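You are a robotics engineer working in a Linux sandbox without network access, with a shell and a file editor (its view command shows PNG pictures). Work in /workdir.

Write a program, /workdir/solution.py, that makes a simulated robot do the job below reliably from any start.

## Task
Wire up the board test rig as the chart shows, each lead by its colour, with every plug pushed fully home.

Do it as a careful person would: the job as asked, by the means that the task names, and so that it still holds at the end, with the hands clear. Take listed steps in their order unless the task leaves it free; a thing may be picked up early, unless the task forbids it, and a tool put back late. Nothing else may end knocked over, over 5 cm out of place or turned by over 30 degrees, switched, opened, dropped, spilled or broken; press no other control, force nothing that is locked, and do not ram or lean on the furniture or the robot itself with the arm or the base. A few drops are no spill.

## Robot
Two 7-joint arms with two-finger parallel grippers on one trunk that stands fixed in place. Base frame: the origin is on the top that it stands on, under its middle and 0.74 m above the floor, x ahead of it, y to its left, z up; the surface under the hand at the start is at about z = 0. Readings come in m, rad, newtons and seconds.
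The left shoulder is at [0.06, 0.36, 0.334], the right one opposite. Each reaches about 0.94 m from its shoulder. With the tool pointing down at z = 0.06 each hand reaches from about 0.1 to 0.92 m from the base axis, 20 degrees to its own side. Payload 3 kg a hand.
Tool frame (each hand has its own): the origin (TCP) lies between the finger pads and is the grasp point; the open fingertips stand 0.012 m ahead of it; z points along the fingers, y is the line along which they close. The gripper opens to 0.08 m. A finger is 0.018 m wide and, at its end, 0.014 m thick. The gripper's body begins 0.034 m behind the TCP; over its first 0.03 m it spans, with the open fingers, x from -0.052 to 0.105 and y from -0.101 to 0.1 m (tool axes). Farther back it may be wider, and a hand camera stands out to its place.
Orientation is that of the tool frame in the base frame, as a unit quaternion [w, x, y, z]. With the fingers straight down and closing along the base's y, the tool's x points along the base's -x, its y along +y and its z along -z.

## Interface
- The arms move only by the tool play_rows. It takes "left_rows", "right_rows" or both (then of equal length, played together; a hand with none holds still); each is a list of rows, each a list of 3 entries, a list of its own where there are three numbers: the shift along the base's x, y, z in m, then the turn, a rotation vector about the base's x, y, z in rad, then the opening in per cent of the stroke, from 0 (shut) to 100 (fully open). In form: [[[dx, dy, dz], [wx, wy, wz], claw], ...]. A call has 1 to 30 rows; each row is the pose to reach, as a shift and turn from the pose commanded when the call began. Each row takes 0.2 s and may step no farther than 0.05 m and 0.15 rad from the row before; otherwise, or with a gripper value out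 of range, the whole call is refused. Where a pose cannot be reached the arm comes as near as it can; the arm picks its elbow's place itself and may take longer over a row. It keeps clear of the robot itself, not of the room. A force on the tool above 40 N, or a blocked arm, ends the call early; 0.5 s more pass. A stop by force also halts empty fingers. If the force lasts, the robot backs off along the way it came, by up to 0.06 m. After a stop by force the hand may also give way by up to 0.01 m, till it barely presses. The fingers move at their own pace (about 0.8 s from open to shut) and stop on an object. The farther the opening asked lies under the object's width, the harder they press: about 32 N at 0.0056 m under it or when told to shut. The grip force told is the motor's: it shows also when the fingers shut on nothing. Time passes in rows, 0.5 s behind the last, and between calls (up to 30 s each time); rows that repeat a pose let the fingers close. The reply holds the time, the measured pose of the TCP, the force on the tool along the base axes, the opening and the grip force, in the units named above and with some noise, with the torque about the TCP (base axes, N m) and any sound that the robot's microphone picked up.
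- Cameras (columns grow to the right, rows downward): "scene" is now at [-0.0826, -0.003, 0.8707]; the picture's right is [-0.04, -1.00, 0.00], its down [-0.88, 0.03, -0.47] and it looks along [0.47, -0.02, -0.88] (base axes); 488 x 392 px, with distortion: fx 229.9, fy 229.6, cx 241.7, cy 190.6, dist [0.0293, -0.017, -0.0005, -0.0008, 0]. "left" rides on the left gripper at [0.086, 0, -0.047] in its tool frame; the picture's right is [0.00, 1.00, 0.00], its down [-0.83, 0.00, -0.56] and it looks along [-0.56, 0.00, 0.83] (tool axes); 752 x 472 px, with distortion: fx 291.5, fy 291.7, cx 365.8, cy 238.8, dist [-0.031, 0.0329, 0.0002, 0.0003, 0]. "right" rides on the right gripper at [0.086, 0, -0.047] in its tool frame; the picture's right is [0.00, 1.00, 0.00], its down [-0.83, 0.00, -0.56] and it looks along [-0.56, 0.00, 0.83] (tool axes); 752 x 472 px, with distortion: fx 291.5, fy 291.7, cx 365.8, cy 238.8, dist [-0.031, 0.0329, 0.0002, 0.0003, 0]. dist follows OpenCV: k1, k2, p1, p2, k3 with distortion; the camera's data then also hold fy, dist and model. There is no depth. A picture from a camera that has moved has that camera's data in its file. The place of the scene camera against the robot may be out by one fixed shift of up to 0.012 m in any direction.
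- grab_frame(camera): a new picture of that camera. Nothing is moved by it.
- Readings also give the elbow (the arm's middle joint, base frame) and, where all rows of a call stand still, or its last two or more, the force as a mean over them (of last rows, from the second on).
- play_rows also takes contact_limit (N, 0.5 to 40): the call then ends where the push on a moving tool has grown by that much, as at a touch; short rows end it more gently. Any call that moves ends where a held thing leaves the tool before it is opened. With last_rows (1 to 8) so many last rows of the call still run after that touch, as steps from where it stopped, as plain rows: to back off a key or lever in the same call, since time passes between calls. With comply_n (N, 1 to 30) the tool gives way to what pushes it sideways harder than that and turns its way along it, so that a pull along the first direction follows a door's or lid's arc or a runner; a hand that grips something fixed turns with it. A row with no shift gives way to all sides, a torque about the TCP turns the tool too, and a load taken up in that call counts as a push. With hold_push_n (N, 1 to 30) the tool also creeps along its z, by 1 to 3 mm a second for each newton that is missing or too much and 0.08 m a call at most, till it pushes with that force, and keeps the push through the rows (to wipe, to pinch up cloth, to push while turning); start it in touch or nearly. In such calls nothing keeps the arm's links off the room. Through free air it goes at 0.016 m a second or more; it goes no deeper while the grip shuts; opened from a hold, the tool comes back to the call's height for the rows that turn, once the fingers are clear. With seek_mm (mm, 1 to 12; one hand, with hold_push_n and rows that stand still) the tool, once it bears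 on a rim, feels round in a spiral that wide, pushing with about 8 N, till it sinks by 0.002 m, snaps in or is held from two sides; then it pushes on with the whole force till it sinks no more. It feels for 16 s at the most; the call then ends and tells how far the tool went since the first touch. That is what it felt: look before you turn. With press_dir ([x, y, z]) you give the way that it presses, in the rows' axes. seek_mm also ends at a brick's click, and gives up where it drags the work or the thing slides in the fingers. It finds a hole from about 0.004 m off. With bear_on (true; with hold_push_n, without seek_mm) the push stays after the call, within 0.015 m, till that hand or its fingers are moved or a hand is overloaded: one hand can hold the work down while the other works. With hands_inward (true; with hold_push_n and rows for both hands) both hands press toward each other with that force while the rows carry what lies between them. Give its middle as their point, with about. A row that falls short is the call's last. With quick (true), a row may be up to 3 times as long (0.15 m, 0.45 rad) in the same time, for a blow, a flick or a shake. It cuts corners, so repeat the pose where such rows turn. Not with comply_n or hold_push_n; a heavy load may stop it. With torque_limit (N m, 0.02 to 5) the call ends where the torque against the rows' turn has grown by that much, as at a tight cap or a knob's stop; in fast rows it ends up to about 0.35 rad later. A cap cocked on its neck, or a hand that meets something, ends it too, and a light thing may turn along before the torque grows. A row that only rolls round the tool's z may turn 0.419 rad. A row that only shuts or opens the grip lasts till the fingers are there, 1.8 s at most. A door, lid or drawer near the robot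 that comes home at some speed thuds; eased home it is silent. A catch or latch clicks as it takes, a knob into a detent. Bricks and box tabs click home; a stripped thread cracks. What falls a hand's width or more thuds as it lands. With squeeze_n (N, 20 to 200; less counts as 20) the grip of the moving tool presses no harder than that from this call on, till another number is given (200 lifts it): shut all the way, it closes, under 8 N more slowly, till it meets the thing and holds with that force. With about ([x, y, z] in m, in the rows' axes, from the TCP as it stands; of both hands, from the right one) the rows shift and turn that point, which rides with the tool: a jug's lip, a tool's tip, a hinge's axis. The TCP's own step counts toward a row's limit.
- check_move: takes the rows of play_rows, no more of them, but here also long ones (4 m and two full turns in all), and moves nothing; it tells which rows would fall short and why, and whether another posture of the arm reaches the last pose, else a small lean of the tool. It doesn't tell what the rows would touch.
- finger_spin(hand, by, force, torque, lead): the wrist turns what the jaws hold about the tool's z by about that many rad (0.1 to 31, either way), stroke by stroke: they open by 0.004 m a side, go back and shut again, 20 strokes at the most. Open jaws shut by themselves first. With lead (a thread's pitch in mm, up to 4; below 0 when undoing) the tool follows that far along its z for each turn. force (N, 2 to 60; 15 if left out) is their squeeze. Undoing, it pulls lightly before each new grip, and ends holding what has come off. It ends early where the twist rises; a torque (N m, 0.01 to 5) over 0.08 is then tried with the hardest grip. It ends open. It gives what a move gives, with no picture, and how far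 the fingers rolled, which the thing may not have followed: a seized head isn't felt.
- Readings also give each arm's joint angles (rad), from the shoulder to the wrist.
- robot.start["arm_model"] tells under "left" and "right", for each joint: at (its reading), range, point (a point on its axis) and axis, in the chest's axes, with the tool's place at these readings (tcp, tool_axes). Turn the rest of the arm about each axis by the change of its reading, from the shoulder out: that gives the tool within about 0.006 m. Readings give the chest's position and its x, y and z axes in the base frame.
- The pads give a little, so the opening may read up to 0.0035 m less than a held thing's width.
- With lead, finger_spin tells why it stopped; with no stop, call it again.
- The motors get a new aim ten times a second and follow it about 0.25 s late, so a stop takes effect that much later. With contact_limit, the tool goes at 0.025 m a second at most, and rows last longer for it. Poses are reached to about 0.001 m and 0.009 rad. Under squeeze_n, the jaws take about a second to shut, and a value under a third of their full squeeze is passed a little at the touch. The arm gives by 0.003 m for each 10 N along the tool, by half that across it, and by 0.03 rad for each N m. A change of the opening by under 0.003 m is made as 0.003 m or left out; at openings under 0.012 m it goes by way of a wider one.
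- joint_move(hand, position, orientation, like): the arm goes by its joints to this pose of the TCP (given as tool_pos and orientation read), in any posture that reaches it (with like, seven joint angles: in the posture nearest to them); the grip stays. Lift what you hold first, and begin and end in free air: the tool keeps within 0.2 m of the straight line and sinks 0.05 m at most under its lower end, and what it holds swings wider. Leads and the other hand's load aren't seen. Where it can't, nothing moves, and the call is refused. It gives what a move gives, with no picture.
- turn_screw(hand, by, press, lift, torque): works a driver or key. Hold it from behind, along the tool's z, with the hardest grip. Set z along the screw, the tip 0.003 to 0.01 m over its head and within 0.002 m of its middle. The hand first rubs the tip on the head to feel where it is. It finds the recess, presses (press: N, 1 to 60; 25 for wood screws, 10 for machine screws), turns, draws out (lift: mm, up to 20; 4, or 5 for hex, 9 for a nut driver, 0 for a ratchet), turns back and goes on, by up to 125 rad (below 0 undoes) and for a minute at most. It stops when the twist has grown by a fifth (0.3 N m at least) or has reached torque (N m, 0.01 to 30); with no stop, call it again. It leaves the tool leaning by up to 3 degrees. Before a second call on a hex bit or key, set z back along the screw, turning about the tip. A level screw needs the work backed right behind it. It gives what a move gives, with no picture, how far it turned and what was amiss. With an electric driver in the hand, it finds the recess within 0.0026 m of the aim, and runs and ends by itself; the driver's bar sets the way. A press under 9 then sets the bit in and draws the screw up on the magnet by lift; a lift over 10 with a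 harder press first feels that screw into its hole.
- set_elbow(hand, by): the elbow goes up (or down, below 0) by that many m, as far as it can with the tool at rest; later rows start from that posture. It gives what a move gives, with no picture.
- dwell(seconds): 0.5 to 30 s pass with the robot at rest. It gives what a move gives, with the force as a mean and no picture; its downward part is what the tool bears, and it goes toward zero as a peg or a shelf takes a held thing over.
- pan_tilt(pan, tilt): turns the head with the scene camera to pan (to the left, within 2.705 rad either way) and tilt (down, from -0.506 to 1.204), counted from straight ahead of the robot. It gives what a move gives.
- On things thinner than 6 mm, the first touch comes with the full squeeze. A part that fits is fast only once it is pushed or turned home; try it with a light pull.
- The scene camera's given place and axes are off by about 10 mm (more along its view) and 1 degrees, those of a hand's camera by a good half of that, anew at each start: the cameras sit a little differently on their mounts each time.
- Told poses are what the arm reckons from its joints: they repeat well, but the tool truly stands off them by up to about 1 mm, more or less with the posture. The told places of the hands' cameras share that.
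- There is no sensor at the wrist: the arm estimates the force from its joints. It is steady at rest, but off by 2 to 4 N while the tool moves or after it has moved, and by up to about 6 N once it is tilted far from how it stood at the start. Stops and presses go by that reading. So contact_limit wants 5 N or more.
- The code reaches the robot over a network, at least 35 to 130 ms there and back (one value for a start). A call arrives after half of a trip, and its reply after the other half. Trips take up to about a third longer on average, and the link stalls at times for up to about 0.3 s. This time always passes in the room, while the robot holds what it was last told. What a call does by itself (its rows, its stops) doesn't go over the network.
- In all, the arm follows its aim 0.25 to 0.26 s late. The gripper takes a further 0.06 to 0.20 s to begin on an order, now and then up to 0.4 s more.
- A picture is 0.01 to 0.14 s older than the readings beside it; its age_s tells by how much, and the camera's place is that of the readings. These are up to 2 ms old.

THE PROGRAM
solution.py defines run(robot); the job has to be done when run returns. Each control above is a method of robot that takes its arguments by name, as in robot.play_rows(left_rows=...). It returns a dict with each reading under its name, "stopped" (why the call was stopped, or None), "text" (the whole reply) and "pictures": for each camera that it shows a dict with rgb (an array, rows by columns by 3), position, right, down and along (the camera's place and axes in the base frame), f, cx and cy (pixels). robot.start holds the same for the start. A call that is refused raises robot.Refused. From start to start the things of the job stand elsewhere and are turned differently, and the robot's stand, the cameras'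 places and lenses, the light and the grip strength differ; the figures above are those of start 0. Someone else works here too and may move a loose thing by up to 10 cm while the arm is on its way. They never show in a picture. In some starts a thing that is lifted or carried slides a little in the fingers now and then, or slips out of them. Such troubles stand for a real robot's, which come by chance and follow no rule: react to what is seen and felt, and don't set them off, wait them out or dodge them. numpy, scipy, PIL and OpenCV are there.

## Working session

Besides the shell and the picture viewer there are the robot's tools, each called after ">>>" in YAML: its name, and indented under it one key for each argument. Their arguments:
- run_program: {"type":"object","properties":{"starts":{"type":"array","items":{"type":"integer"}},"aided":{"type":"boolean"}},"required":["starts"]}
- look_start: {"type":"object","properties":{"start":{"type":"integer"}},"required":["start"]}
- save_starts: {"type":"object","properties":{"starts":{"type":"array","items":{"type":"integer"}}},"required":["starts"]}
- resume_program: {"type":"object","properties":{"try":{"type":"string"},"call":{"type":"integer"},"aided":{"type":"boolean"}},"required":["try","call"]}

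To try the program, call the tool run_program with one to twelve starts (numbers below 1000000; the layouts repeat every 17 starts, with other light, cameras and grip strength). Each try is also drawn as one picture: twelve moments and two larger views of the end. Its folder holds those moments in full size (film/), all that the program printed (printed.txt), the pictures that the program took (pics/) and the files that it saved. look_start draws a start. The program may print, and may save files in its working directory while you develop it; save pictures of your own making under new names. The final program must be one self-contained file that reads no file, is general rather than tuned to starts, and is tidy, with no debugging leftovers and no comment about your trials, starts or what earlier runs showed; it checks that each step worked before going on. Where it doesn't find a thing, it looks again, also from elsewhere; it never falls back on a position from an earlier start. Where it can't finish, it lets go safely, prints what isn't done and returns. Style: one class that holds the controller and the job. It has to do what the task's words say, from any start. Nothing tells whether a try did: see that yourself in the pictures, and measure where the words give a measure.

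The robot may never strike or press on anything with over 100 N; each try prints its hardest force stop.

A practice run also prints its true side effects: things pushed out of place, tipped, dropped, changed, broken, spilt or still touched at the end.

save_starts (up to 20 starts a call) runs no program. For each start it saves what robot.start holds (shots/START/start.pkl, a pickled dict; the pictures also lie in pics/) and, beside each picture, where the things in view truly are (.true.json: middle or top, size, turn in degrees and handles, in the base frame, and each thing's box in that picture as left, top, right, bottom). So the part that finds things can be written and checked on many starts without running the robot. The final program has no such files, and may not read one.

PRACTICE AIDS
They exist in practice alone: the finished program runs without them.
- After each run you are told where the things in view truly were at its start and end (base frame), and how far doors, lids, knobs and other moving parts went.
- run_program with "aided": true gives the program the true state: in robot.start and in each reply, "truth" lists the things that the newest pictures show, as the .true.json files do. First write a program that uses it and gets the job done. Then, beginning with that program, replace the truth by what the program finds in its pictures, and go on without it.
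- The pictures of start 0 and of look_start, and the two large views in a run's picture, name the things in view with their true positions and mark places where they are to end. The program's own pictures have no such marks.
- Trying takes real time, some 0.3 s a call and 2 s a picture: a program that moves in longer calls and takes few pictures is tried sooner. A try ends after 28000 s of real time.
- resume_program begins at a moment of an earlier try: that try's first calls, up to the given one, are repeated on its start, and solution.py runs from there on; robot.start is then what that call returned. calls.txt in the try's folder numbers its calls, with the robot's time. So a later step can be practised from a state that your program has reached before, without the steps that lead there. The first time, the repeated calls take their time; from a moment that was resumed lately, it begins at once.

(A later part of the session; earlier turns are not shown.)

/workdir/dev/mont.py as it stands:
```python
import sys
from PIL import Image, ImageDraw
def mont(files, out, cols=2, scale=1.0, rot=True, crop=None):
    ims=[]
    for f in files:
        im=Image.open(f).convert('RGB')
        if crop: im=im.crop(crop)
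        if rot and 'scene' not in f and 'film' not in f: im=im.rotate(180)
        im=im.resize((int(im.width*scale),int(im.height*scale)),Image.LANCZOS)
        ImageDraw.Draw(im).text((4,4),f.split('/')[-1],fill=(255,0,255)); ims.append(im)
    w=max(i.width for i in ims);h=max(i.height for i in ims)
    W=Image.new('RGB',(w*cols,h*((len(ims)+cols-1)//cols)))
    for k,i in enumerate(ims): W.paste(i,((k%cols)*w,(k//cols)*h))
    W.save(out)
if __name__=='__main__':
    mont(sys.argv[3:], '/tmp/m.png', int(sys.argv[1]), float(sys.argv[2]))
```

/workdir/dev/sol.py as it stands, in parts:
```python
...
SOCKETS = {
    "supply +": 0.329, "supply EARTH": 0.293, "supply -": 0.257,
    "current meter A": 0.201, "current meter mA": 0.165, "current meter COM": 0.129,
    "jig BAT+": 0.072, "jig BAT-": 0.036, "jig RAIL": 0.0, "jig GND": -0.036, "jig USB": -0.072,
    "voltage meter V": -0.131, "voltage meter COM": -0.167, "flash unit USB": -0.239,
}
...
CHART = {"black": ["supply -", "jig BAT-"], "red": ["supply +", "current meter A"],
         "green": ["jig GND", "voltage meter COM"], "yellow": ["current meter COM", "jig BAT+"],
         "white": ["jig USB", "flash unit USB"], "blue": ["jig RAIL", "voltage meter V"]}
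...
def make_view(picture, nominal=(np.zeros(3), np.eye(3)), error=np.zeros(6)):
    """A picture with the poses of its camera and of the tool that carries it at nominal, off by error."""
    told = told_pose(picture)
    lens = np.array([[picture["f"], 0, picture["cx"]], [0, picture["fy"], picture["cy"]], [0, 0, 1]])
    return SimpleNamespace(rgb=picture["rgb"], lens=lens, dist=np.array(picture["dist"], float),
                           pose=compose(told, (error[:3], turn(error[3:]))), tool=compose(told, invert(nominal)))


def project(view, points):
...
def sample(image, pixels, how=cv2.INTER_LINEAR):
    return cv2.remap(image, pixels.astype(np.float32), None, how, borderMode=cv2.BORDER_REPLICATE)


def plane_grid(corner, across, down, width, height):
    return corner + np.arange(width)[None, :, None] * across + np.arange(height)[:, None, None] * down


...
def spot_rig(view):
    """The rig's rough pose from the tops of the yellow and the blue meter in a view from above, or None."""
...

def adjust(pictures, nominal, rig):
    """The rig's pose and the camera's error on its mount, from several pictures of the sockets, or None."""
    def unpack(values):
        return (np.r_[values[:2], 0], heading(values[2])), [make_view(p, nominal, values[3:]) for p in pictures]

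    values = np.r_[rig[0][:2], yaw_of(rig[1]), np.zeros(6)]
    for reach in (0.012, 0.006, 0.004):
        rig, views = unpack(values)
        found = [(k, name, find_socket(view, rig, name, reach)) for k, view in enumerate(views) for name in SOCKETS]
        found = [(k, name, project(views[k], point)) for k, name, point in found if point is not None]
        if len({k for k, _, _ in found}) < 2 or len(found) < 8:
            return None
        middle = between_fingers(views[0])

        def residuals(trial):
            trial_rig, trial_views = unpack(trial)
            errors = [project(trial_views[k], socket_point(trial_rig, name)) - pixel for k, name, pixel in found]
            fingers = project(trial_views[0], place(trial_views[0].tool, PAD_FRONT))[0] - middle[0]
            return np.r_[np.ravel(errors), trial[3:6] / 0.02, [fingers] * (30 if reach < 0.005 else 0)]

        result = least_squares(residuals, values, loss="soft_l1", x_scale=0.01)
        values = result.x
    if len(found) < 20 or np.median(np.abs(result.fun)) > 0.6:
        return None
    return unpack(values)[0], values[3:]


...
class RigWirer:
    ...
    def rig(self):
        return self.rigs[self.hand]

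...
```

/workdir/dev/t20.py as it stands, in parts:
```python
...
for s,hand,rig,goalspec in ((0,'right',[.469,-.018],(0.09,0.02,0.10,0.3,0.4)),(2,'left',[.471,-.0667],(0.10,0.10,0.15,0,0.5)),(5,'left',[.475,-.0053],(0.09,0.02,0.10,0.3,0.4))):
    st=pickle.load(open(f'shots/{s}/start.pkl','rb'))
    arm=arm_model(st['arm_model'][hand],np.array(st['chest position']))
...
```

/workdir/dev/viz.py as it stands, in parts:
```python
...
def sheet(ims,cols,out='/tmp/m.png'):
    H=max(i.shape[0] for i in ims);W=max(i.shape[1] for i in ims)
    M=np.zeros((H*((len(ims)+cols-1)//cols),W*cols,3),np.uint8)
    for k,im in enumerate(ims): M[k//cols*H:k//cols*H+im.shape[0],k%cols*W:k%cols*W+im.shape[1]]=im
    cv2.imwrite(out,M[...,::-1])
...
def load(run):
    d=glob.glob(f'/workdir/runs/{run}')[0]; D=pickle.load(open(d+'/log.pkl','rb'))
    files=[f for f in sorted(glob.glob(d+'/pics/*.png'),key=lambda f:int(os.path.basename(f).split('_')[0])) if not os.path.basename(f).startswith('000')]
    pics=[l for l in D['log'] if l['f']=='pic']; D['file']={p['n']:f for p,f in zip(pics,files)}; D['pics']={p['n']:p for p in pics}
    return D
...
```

View /workdir/runs/008_start0/film.png

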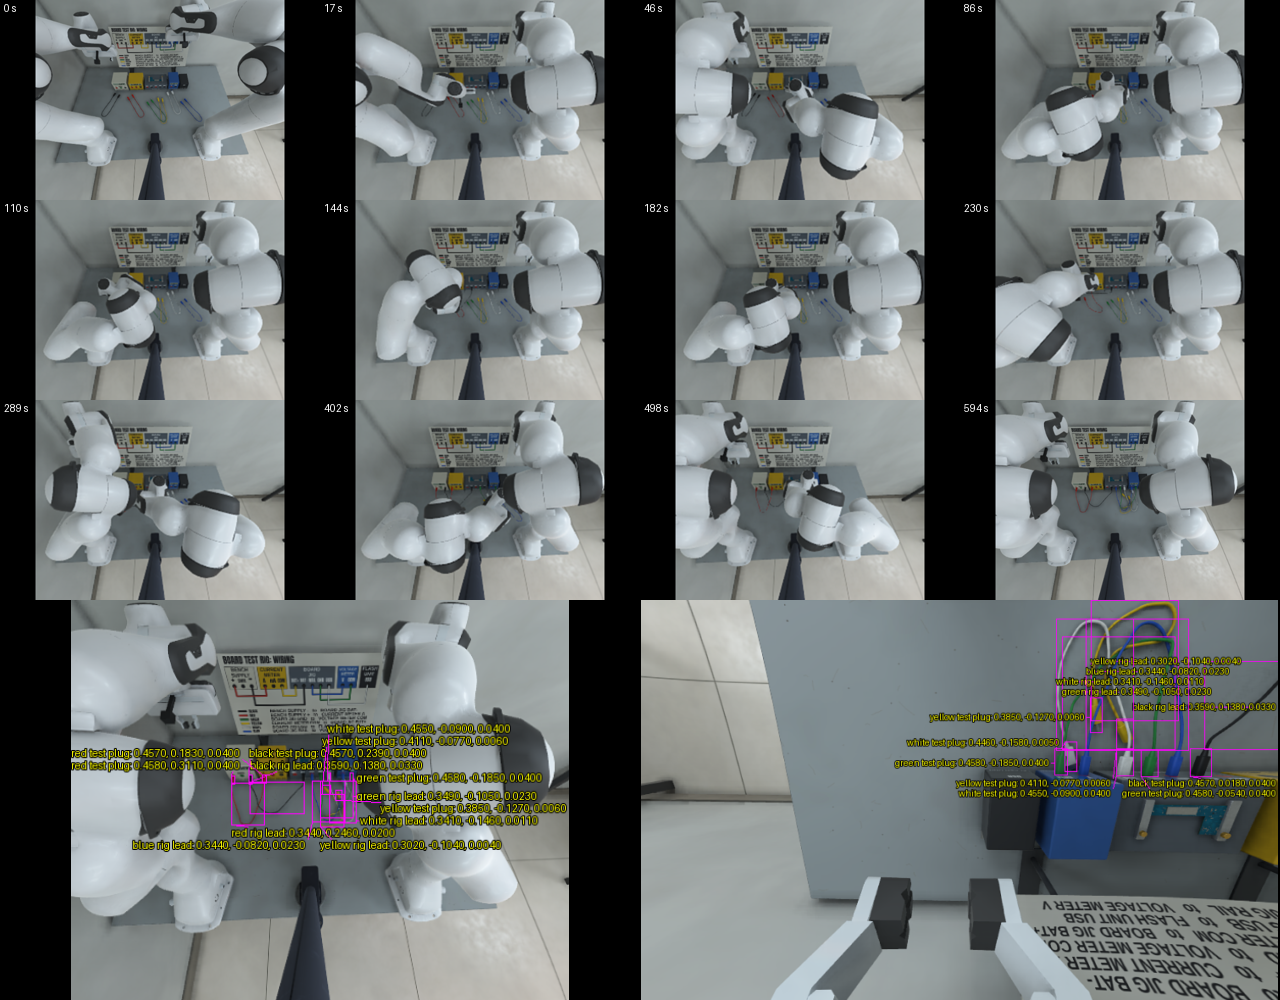

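```bash
cd /workdir; cat dev/viz.py dev/pics.py; cat > dev/tops.py <<'E'
import sys,pickle; sys.path.insert(0,'/workdir/dev')
import numpy as np, cv2, glob
run=sys.argv[1]; sel=[int(a) for a in sys.argv[2:]]
D=pickle.load(open(f'/workdir/runs/{run}/log.pkl','rb'))
L=[l for l in D['log'] if l['f']=='look_down']
print(len(L),[ (i,l['n']) for i,l in enumerate(L)])
ims=[]
for i,l in enumerate(L):
    if sel and i not in sel: continue
    im=cv2.imread(glob.glob(f'/workdir/runs/{run}/pics/{l["pic"][0]:03d}_{l["pic"][1]}.png')[0])[:340][::-1,::-1].copy()
    cv2.putText(im,f'{i} #{l["n"]}',(5,20),0,.7,(0,0,255),2); ims.append(im)
while len(ims)%2: ims.append(ims[0]*0)
cv2.imwrite('/tmp/m.png',np.vstack([np.hstack(ims[i:i+2]) for i in range(0,len(ims),2)]))
E
python3 dev/tops.py 008_start0 0 1 5 7 8 9 10 12
```

```text
import sys; sys.path.insert(0,'/workdir/dev')
from sol import *
def crop(view,share,pose,shape,size=240,half=None,text=''):
    c=project(view,place(pose,[-0.014,0,0])); d=within(view.pose,place(pose,[-0.014,0,0]))[2]
    half=half or 0.03*291/d; k=size/(2*half)
    M=np.array([[-k,0,size/2+k*c[0]],[0,-k,size/2+k*c[1]]])
    a=cv2.warpAffine(view.rgb,M,(size,size),flags=cv2.INTER_CUBIC); a=np.clip(a*(120/max(np.median(view.rgb),40)),0,255).astype(np.uint8)
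    b=cv2.warpAffine((share*255).astype(np.uint8),M,(size,size),flags=cv2.INTER_LINEAR); b=np.dstack([b]*3)
    pts,_=outline(view,pose,shape)
    for p in np.r_[project(view,place(pose,pts)),project(view,place(pose,[[shape.pin,0,0]]))]:
        q=M@np.r_[p,1]
        cv2.circle(b,(int(q[0]*8),int(q[1]*8)),8,(255,0,255),-1,cv2.LINE_AA,3); cv2.circle(a,(int(q[0]*8),int(q[1]*8)),4,(0,255,255),-1,cv2.LINE_AA,3)
    cv2.putText(a,text,(2,12),0,0.4,(255,0,255),1)
    return np.hstack([a,b])
def sheet(ims,cols,out='/tmp/m.png'):
    H=max(i.shape[0] for i in ims);W=max(i.shape[1] for i in ims)
    M=np.zeros((H*((len(ims)+cols-1)//cols),W*cols,3),np.uint8)
    for k,im in enumerate(ims): M[k//cols*H:k//cols*H+im.shape[0],k%cols*W:k%cols*W+im.shape[1]]=im
    cv2.imwrite(out,M[...,::-1])
import pickle,glob,os
np.set_printoptions(precision=1,suppress=True,linewidth=200)
def load(run):
    d=glob.glob(f'/workdir/runs/{run}')[0]; D=pickle.load(open(d+'/log.pkl','rb'))
    files=[f for f in sorted(glob.glob(d+'/pics/*.png'),key=lambda f:int(os.path.basename(f).split('_')[0])) if not os.path.basename(f).startswith('000')]
    pics=[l for l in D['log'] if l['f']=='pic']; D['file']={p['n']:f for p,f in zip(pics,files)}; D['pics']={p['n']:p for p in pics}
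    return D
def getview(D,n):
    p=D['pics'][n]; pic=dict(p['pic'],rgb=cv2.imread(D['file'][n])[...,::-1].copy()); h=p['cam']
    return make_view(pic,D['nominal'][h],D['error'][h]) if h!='scene' else make_view(pic)
def getbench(D,n,plugged=()):
    rig=D['rigs'][D['pics'][n]['cam']]; return bench_map(getview(D,n),rig,plugged),rig
import sys; sys.path.insert(0,'/workdir/dev')
from viz import *
from mont import mont
D=load(sys.argv[1]); mont([D['file'][int(n)] for n in sys.argv[4:]],'/tmp/m.png',int(sys.argv[2]),float(sys.argv[3]))
21 [(0, 21), (1, 34), (2, 37), (3, 60), (4, 76), (5, 99), (6, 121), (7, 134), (8, 160), (9, 185), (10, 208), (11, 217), (12, 226), (13, 254), (14, 256), (15, 262), (16, 268), (17, 277), (18, 298), (19, 300), (20, 326)]Traceback (most recent call last):
  File "/workdir/dev/tops.py", line 10, in <module>
    im=cv2.imread(glob.glob(f'/workdir/runs/{run}/pics/{l["pic"][0]:03d}_{l["pic"][1]}.png')[0])[:340][::-1,::-1].copy()
                  ~~~~~~~~~~~~~~~~~~~~~~~~~~~~~~~~~~~~~~~~~~~~~~~~~~~~~~~~~~~~~~~~~~~~~~~~~~^^^
IndexError: list index out of range
```

View /tmp/m.png

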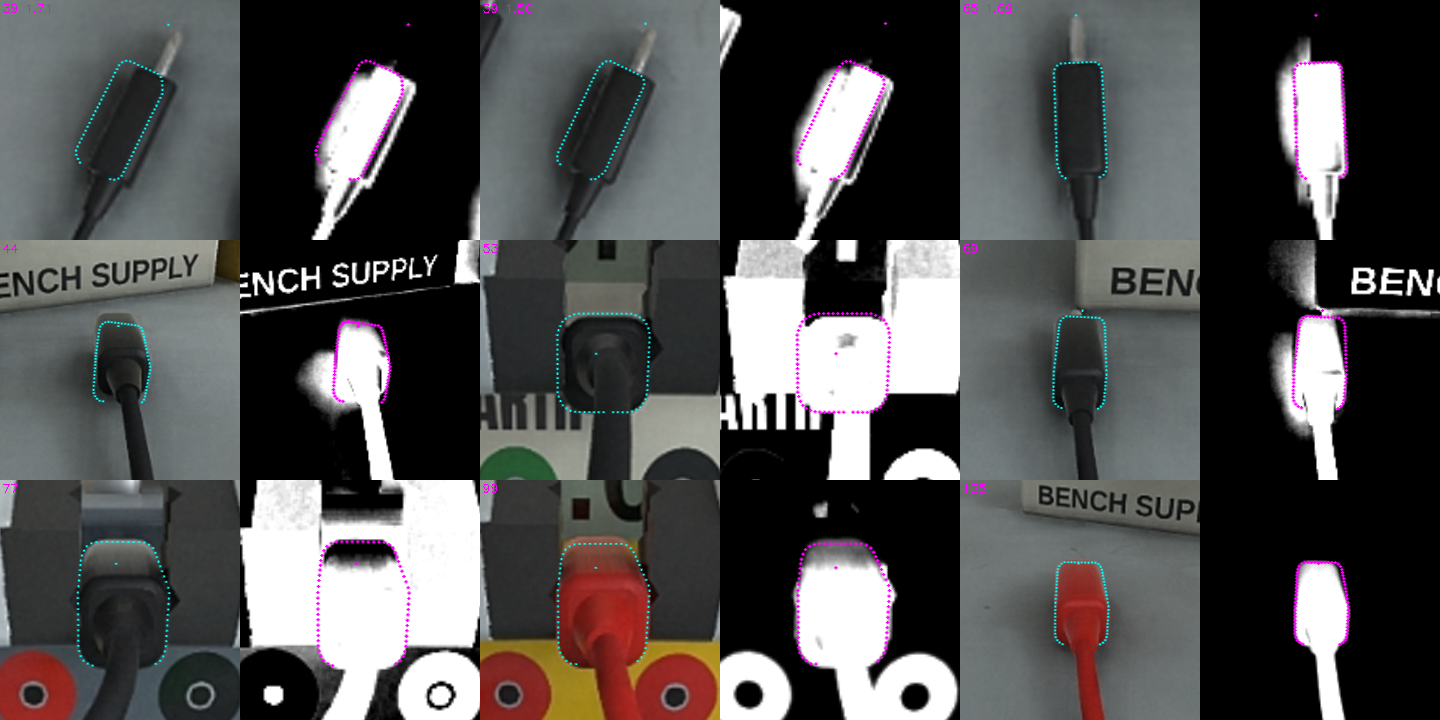

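```bash
cd /workdir; cat > dev/tops.py <<'E'
import sys; sys.path.insert(0,'/workdir/dev')
from viz import *
run=sys.argv[1]; sel=[int(a) for a in sys.argv[2:]]
D=load(run)
L=[l for l in D['log'] if l['f']=='look_down']
print(len(L),[ (i,l['n']) for i,l in enumerate(L)])
ims=[]
for i,l in enumerate(L):
    if sel and i not in sel: continue
    im=cv2.imread(D['file'][l['n']])[:340][::-1,::-1].copy()
    im=np.clip(im*(125/np.median(im)),0,255).astype(np.uint8)
    cv2.putText(im,f'{i} #{l["n"]}',(5,20),0,.7,(0,0,255),2); ims.append(im)
while len(ims)%2: ims.append(ims[0]*0)
cv2.imwrite('/tmp/m.png',np.vstack([np.hstack(ims[i:i+2]) for i in range(0,len(ims),2)]))
E
python3 dev/tops.py 008_start0 0 1 5 7 8 9 10 12
```

```text
21 [(0, 21), (1, 34), (2, 37), (3, 60), (4, 76), (5, 99), (6, 121), (7, 134), (8, 160), (9, 185), (10, 208), (11, 217), (12, 226), (13, 254), (14, 256), (15, 262), (16, 268), (17, 277), (18, 298), (19, 300), (20, 326)]
```

View /tmp/m.png

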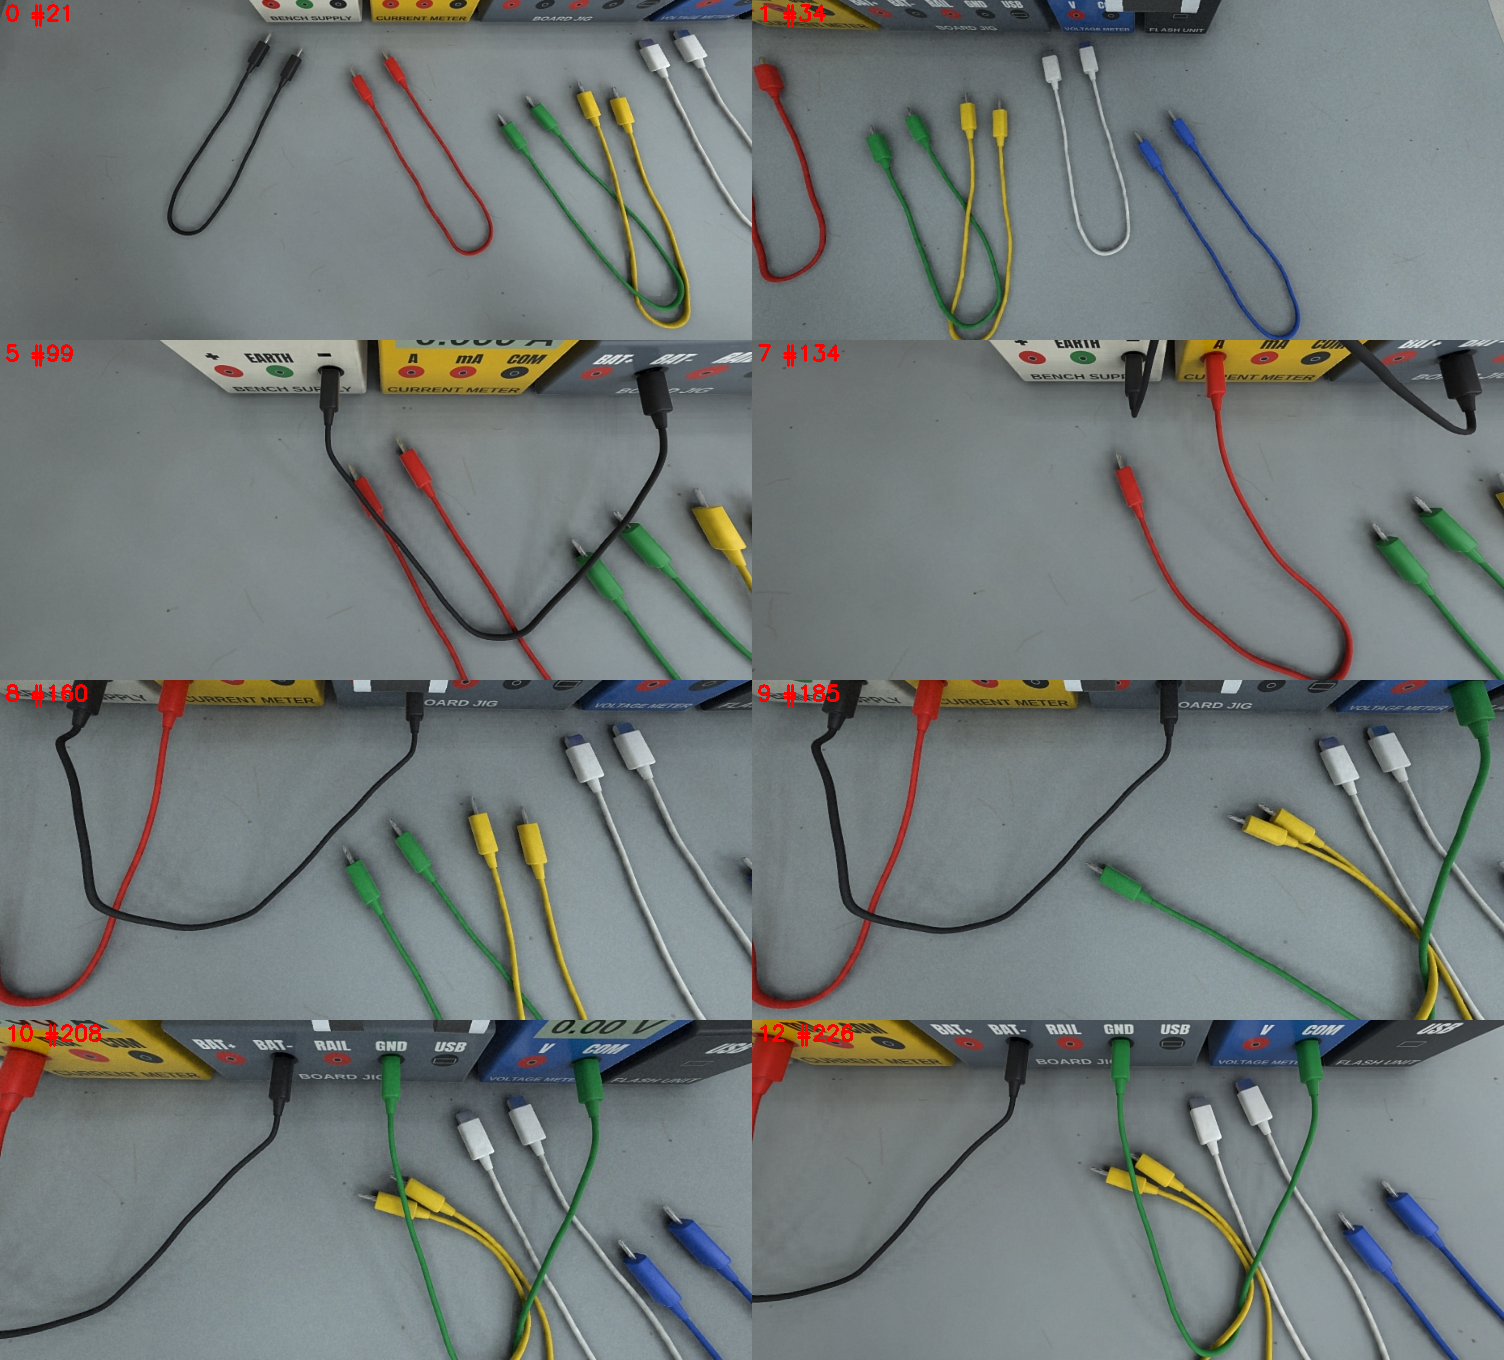

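```bash
cd /workdir; grep -E "^(> (next_step|fetch|plug_in)|!! (take|aim|push|plug_in|locate|fetch)|= free)|STOP|REFUSED" runs/008_start2/notes.txt | cut -c1-170 | uniq; python3 dev/tops.py 008_start2 0 1 3 4 6 8 10 12
```

```text
> next_step (black, 0)
> fetch (<black [306.7 120.1   5.6] yaw 1 c1.92>, <at [-14.  -0.] yaw -0.0 tilt 0.00>, {})
= free_spot [310.1 144.1   0. ]
> next_step (black, 1)
> fetch (<black [305.2 145.5   6.7] yaw 13 c1.77>, <at [-43.8  -2.1] yaw -0.4 tilt 0.40>, {})
> next_step (black, 2)
> fetch (<black [260.6 122.2   6.3] yaw -2 c1.91>, <at [-43.9  -1.6] yaw -0.1 tilt 0.40>, {})
> next_step (black, 3)
> fetch (<black [214.1 116.4   6.6] yaw -2 c1.80>, <at [-43.5  -3. ] yaw -0.3 tilt 0.20>, {})
> next_step (black, 4)
   #105 REFUSED joint_move it found no way there; nothing moved
!! locate RuntimeError('the arm fell short of its goal')
> next_step (black, 5)
> fetch (<black [176.8 117.9   6.5] yaw -4 c1.71>, <at [-63.   -6.2] yaw -0.1 tilt 0.20>, {})
> next_step (red, 0)
> plug_in (<red [255.3 114.8   7.2] yaw 15 c1.75>, supply +, <at [-21.   0.] yaw 0.0 tilt 0.48>)
!! plug_in RuntimeError('the plug is not between the fingers')
> next_step (red, 1)
> plug_in (<red [256.4 116.6   7.2] yaw 11 c1.84>, supply +, <at [-21.   0.] yaw 0.0 tilt 0.50>)
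!! plug_in RuntimeError('the plug is not between the fingers')
> next_step (red, 2)
> plug_in (<red [256.3 117.9   7.2] yaw 8 c1.81>, supply +, <at [-21.   0.] yaw 0.0 tilt 0.48>)
!! plug_in RuntimeError('the plug is not between the fingers')
> next_step (red, 3)
> plug_in (<red [256.2 120.2   7.3] yaw 8 c1.80>, supply +, <at [-21.   0.] yaw 0.0 tilt 0.48>)
!! plug_in RuntimeError('the plug is not between the fingers')
> next_step (red, 4)
> plug_in (<red [255.4 122.4   7.3] yaw 8 c1.83>, supply +, <at [-21.   0.] yaw 0.0 tilt 0.48>)
!! plug_in RuntimeError('the plug is not between the fingers')
> next_step (red, 5)
> plug_in (<red [255.2 123.9   6.8] yaw 7 c1.84>, supply +, <at [-21.   0.] yaw 0.0 tilt 0.48>)
!! plug_in RuntimeError('the plug is not between the fingers')
> next_step (green, 0)
> fetch (<green [424.9  11.3   5.8] yaw 28 c1.92>, <at [-24.   0.] yaw -0.3 tilt 0.20>, {})
= free_spot [319.5  46.6   0. ]
> next_step (green, 1)
> plug_in (<green [379.3  45.4   7.8] yaw 2 c2.00>, voltage meter COM, <at [-21.   0.] yaw 0.0 tilt 0.28>)
> next_step (green, 0)
> plug_in (<green [362.5 -52.1   7.6] yaw 70 c1.97>, jig GND, <at [-21.   0.] yaw 0.0 tilt 0.28>)
> next_step (yellow, 0)
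> fetch (<yellow [ 401.9 -108.6    6. ] yaw -7 c1.56>, <at [-54.  -1.] yaw 0.0 tilt 0.00>, {})
> next_step (yellow, 1)
> plug_in (<yellow [ 353.5 -103.4    6.7] yaw -8 c1.93>, current meter COM, <at [-21.   0.] yaw 0.0 tilt 0.28>)
> next_step (yellow, 0)
> fetch (<yellow [ 396.  -145.2    7.2] yaw -43 c1.92>, <at [-63.9  -1.2] yaw -0.0 tilt 0.00>, {})
> next_step (yellow, 1)
> fetch (<yellow [ 349.8 -127.1    7.8] yaw -58 c1.93>, <at [-14.   0.] yaw -0.0 tilt 0.40>, {})
= free_spot [ 330.7 -121.2    0. ]
> next_step (yellow, 2)
> plug_in (<yellow [ 331.9 -122.4    7.3] yaw -46 c1.92>, jig BAT+, <at [-21.   0.] yaw 0.0 tilt 0.25>)
> next_step (white, 0)
> fetch (<white [ 393.8 -260.1    4.3] yaw -15 c1.80>, <at [-14.   0.] yaw -0.0 tilt 0.00>, {})
= free_spot [ 371.8 -260.3    0. ]
> next_step (white, 1)
> plug_in (<white [ 373.  -261.2    4.4] yaw -6 c1.82>, flash unit USB, <at [-21.   0.] yaw 0.0 tilt 0.50>)
> next_step (white, 0)
> fetch (<white [ 407.2 -220.6    4.8] yaw 12 c1.55>, <at [-14.   0.] yaw -0.3 tilt 0.20>, {})
= free_spot [ 371.7 -244.9    0. ]
> next_step (white, 1)
> fetch (<white [ 389.9 -231.9    4.9] yaw 21 c1.61>, <at [-34.  -0.] yaw 0.3 tilt 0.20>, {})
> next_step (white, 2)
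> plug_in (<white [ 345.9 -227.6    5.4] yaw 50 c1.90>, jig USB, <at [-21.   0.] yaw 0.0 tilt 0.25>)
   #469 play_ r t899 [0. 0. 0.] -> [ 445.5 -139.7   52.2] F [-8.  -0.7  0.9] g14.9 q   STOP stopped in row 4 (right hand): it sank and bears again, or is held from two si
> next_step (blue, 0)
> plug_in (<blue [ 398.5 -328.5    6.2] yaw 19 c1.96>, jig RAIL, <at [-21.   0.] yaw 0.0 tilt 0.28>)
> next_step (blue, 0)
> fetch (<blue [ 411.4 -355.1    6.7] yaw -52 c1.97>, <at [-14.  -0.] yaw -0.9 tilt 0.00>, {})
= free_spot [ 372.5 -355.4    0. ]
   #510 joint r t967  -> [ 372.9 -359.4   32.9] F [-0.2  0.   0. ] g10.9 q [ 1.7  1.1 -1.2  2.8  1.7  1.   0.4]  STOP stopped (right hand): the force on the tool passed i
!! fetch RuntimeError('stopped (right hand): the force on the tool passed its limit at 40 N (the readings are from after the stop); the commanded pose is now the measured
   #511 play_ r t968 [  0.    0.  -14.9] -> [ 372.3 -360.    24.1] F [-1.2 -0.5  0.2] g10.9 q   STOP stopped in row 1 (right hand): the force on the tool changed by as mu
> next_step (blue, 1)
> fetch (<blue [ 374.2 -350.6    7. ] yaw -76 c1.92>, <at [-14.   0.] yaw 0.3 tilt 0.40>, {})
= free_spot [ 372.4 -350.6    0. ]
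> next_step (blue, 2)
> plug_in (<blue [ 365.8 -345.7    7. ] yaw -44 c1.89>, voltage meter V, <at [-21.   0.] yaw 0.0 tilt 0.55>)
32 [(0, 20), (1, 36), (2, 40), (3, 53), (4, 70), (5, 89), (6, 115), (7, 117), (8, 136), (9, 152), (10, 168), (11, 184), (12, 201), (13, 218), (14, 236), (15, 249), (16, 271), (17, 273), (18, 296), (19, 308), (20, 331), (21, 344), (22, 361), (23, 384), (24, 398), (25, 421), (26, 436), (27, 450), (28, 477), (29, 502), (30, 515), (31, 532)]
```

View /tmp/m.png

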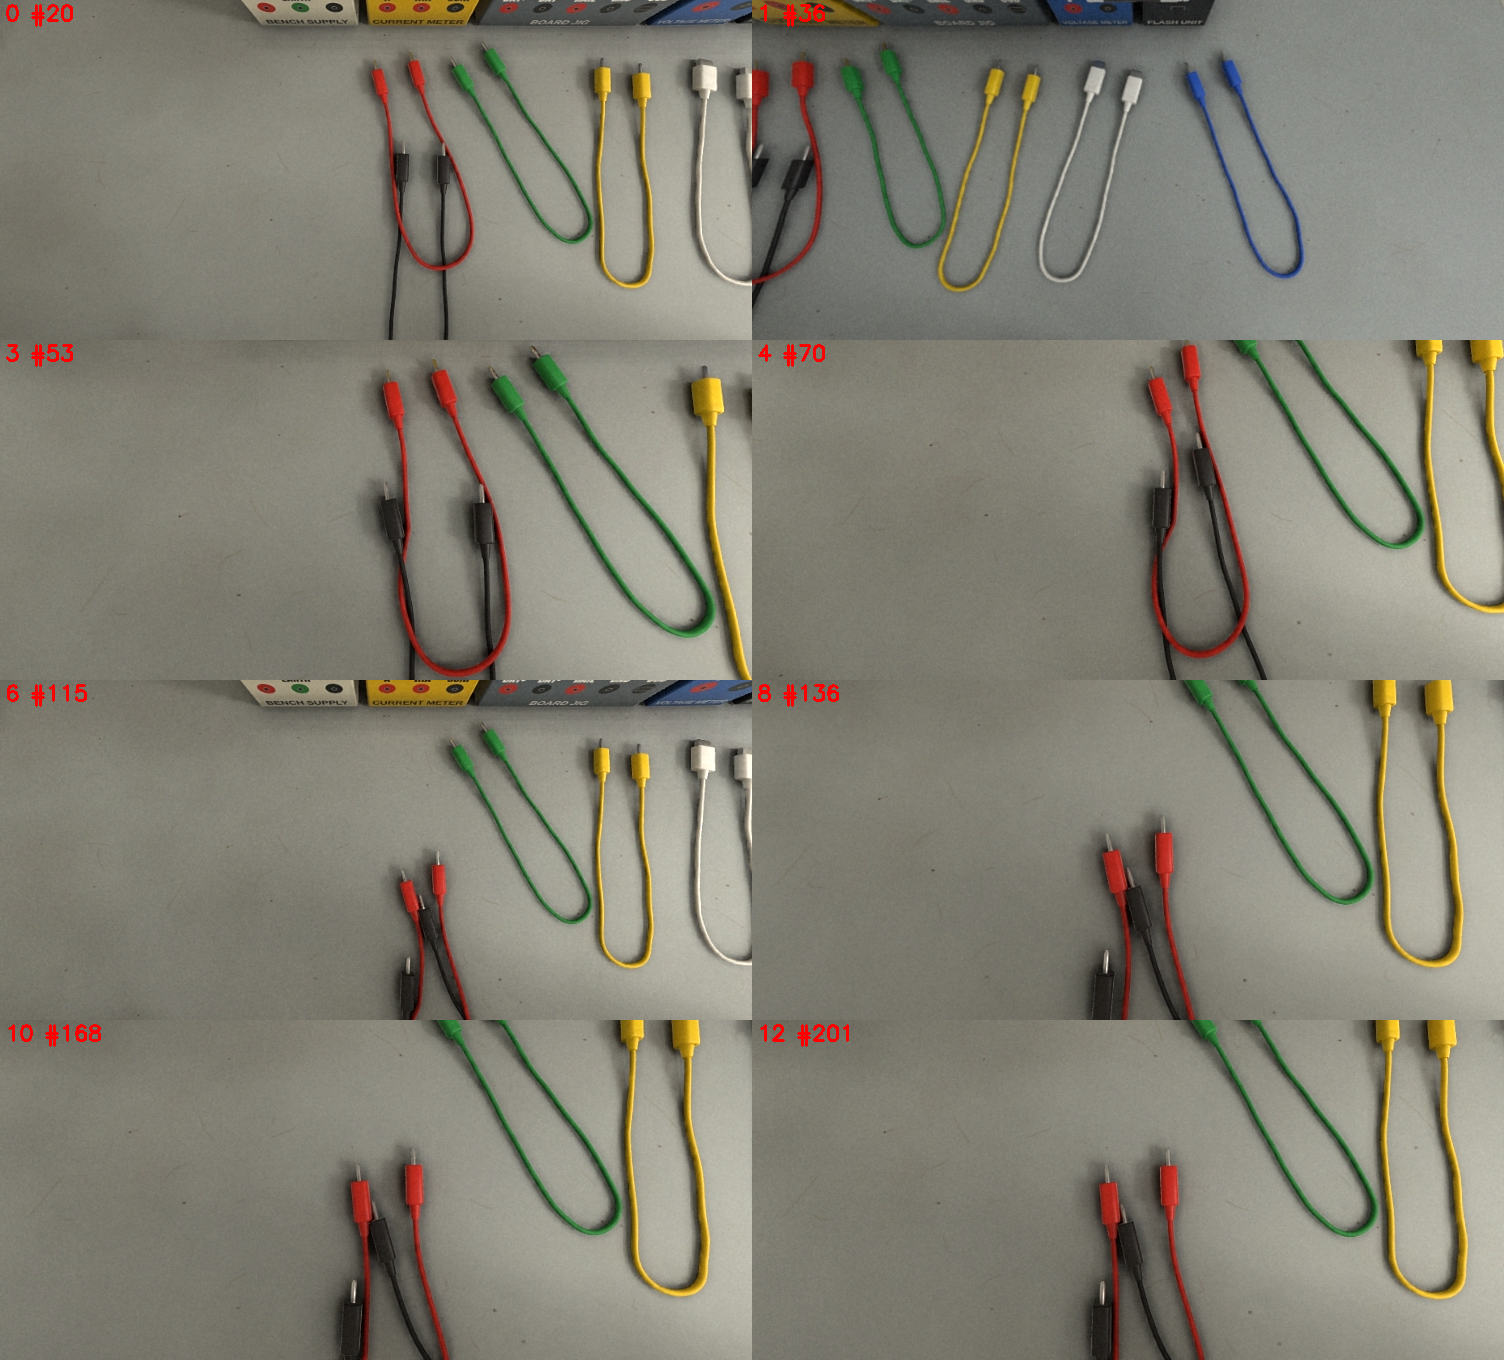

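```bash
cd /workdir; cat > dev/t22.py <<'E'
import sys; sys.path.insert(0,'/workdir/dev')
from viz import *
import json
ims=[]
for s in range(17):
    st=pickle.load(open(f'shots/{s}/start.pkl','rb'))
    v=make_view(st['pictures']['scene']); rig=spot_rig(v)
    if rig is None: print(s,'none'); rig=(np.array([.47,-.02,0]),np.eye(3))
    px=0.0018
    grid=plane_grid(rig[0]+[0.03,0.45,0.004],np.array([0,-px,0]),np.array([-px,0,0]),int(.9/px),int(.42/px))
    im=sample(v.rgb,project(v,grid),cv2.INTER_CUBIC); im=np.clip(im*(125/np.median(im)),0,255).astype(np.uint8)
    col=dict(black=(0,0,0),red=(255,0,0),green=(0,160,0),yellow=(255,220,0),white=(255,255,255),blue=(0,0,255))
    for c,ns in CHART.items():
        for n in ns: cv2.circle(im,(int((0.45-SOCKETS[n])/px),int(.03/px)),4,col[c],-1)
    cv2.putText(im,f'{s} {rig[0][0]:.2f} {rig[0][1]:.2f}',(2,225),0,0.5,(255,0,255),1); ims.append(im)
sheet(ims,3)
E
python3 dev/t22.py
```

```text
(no output)
```

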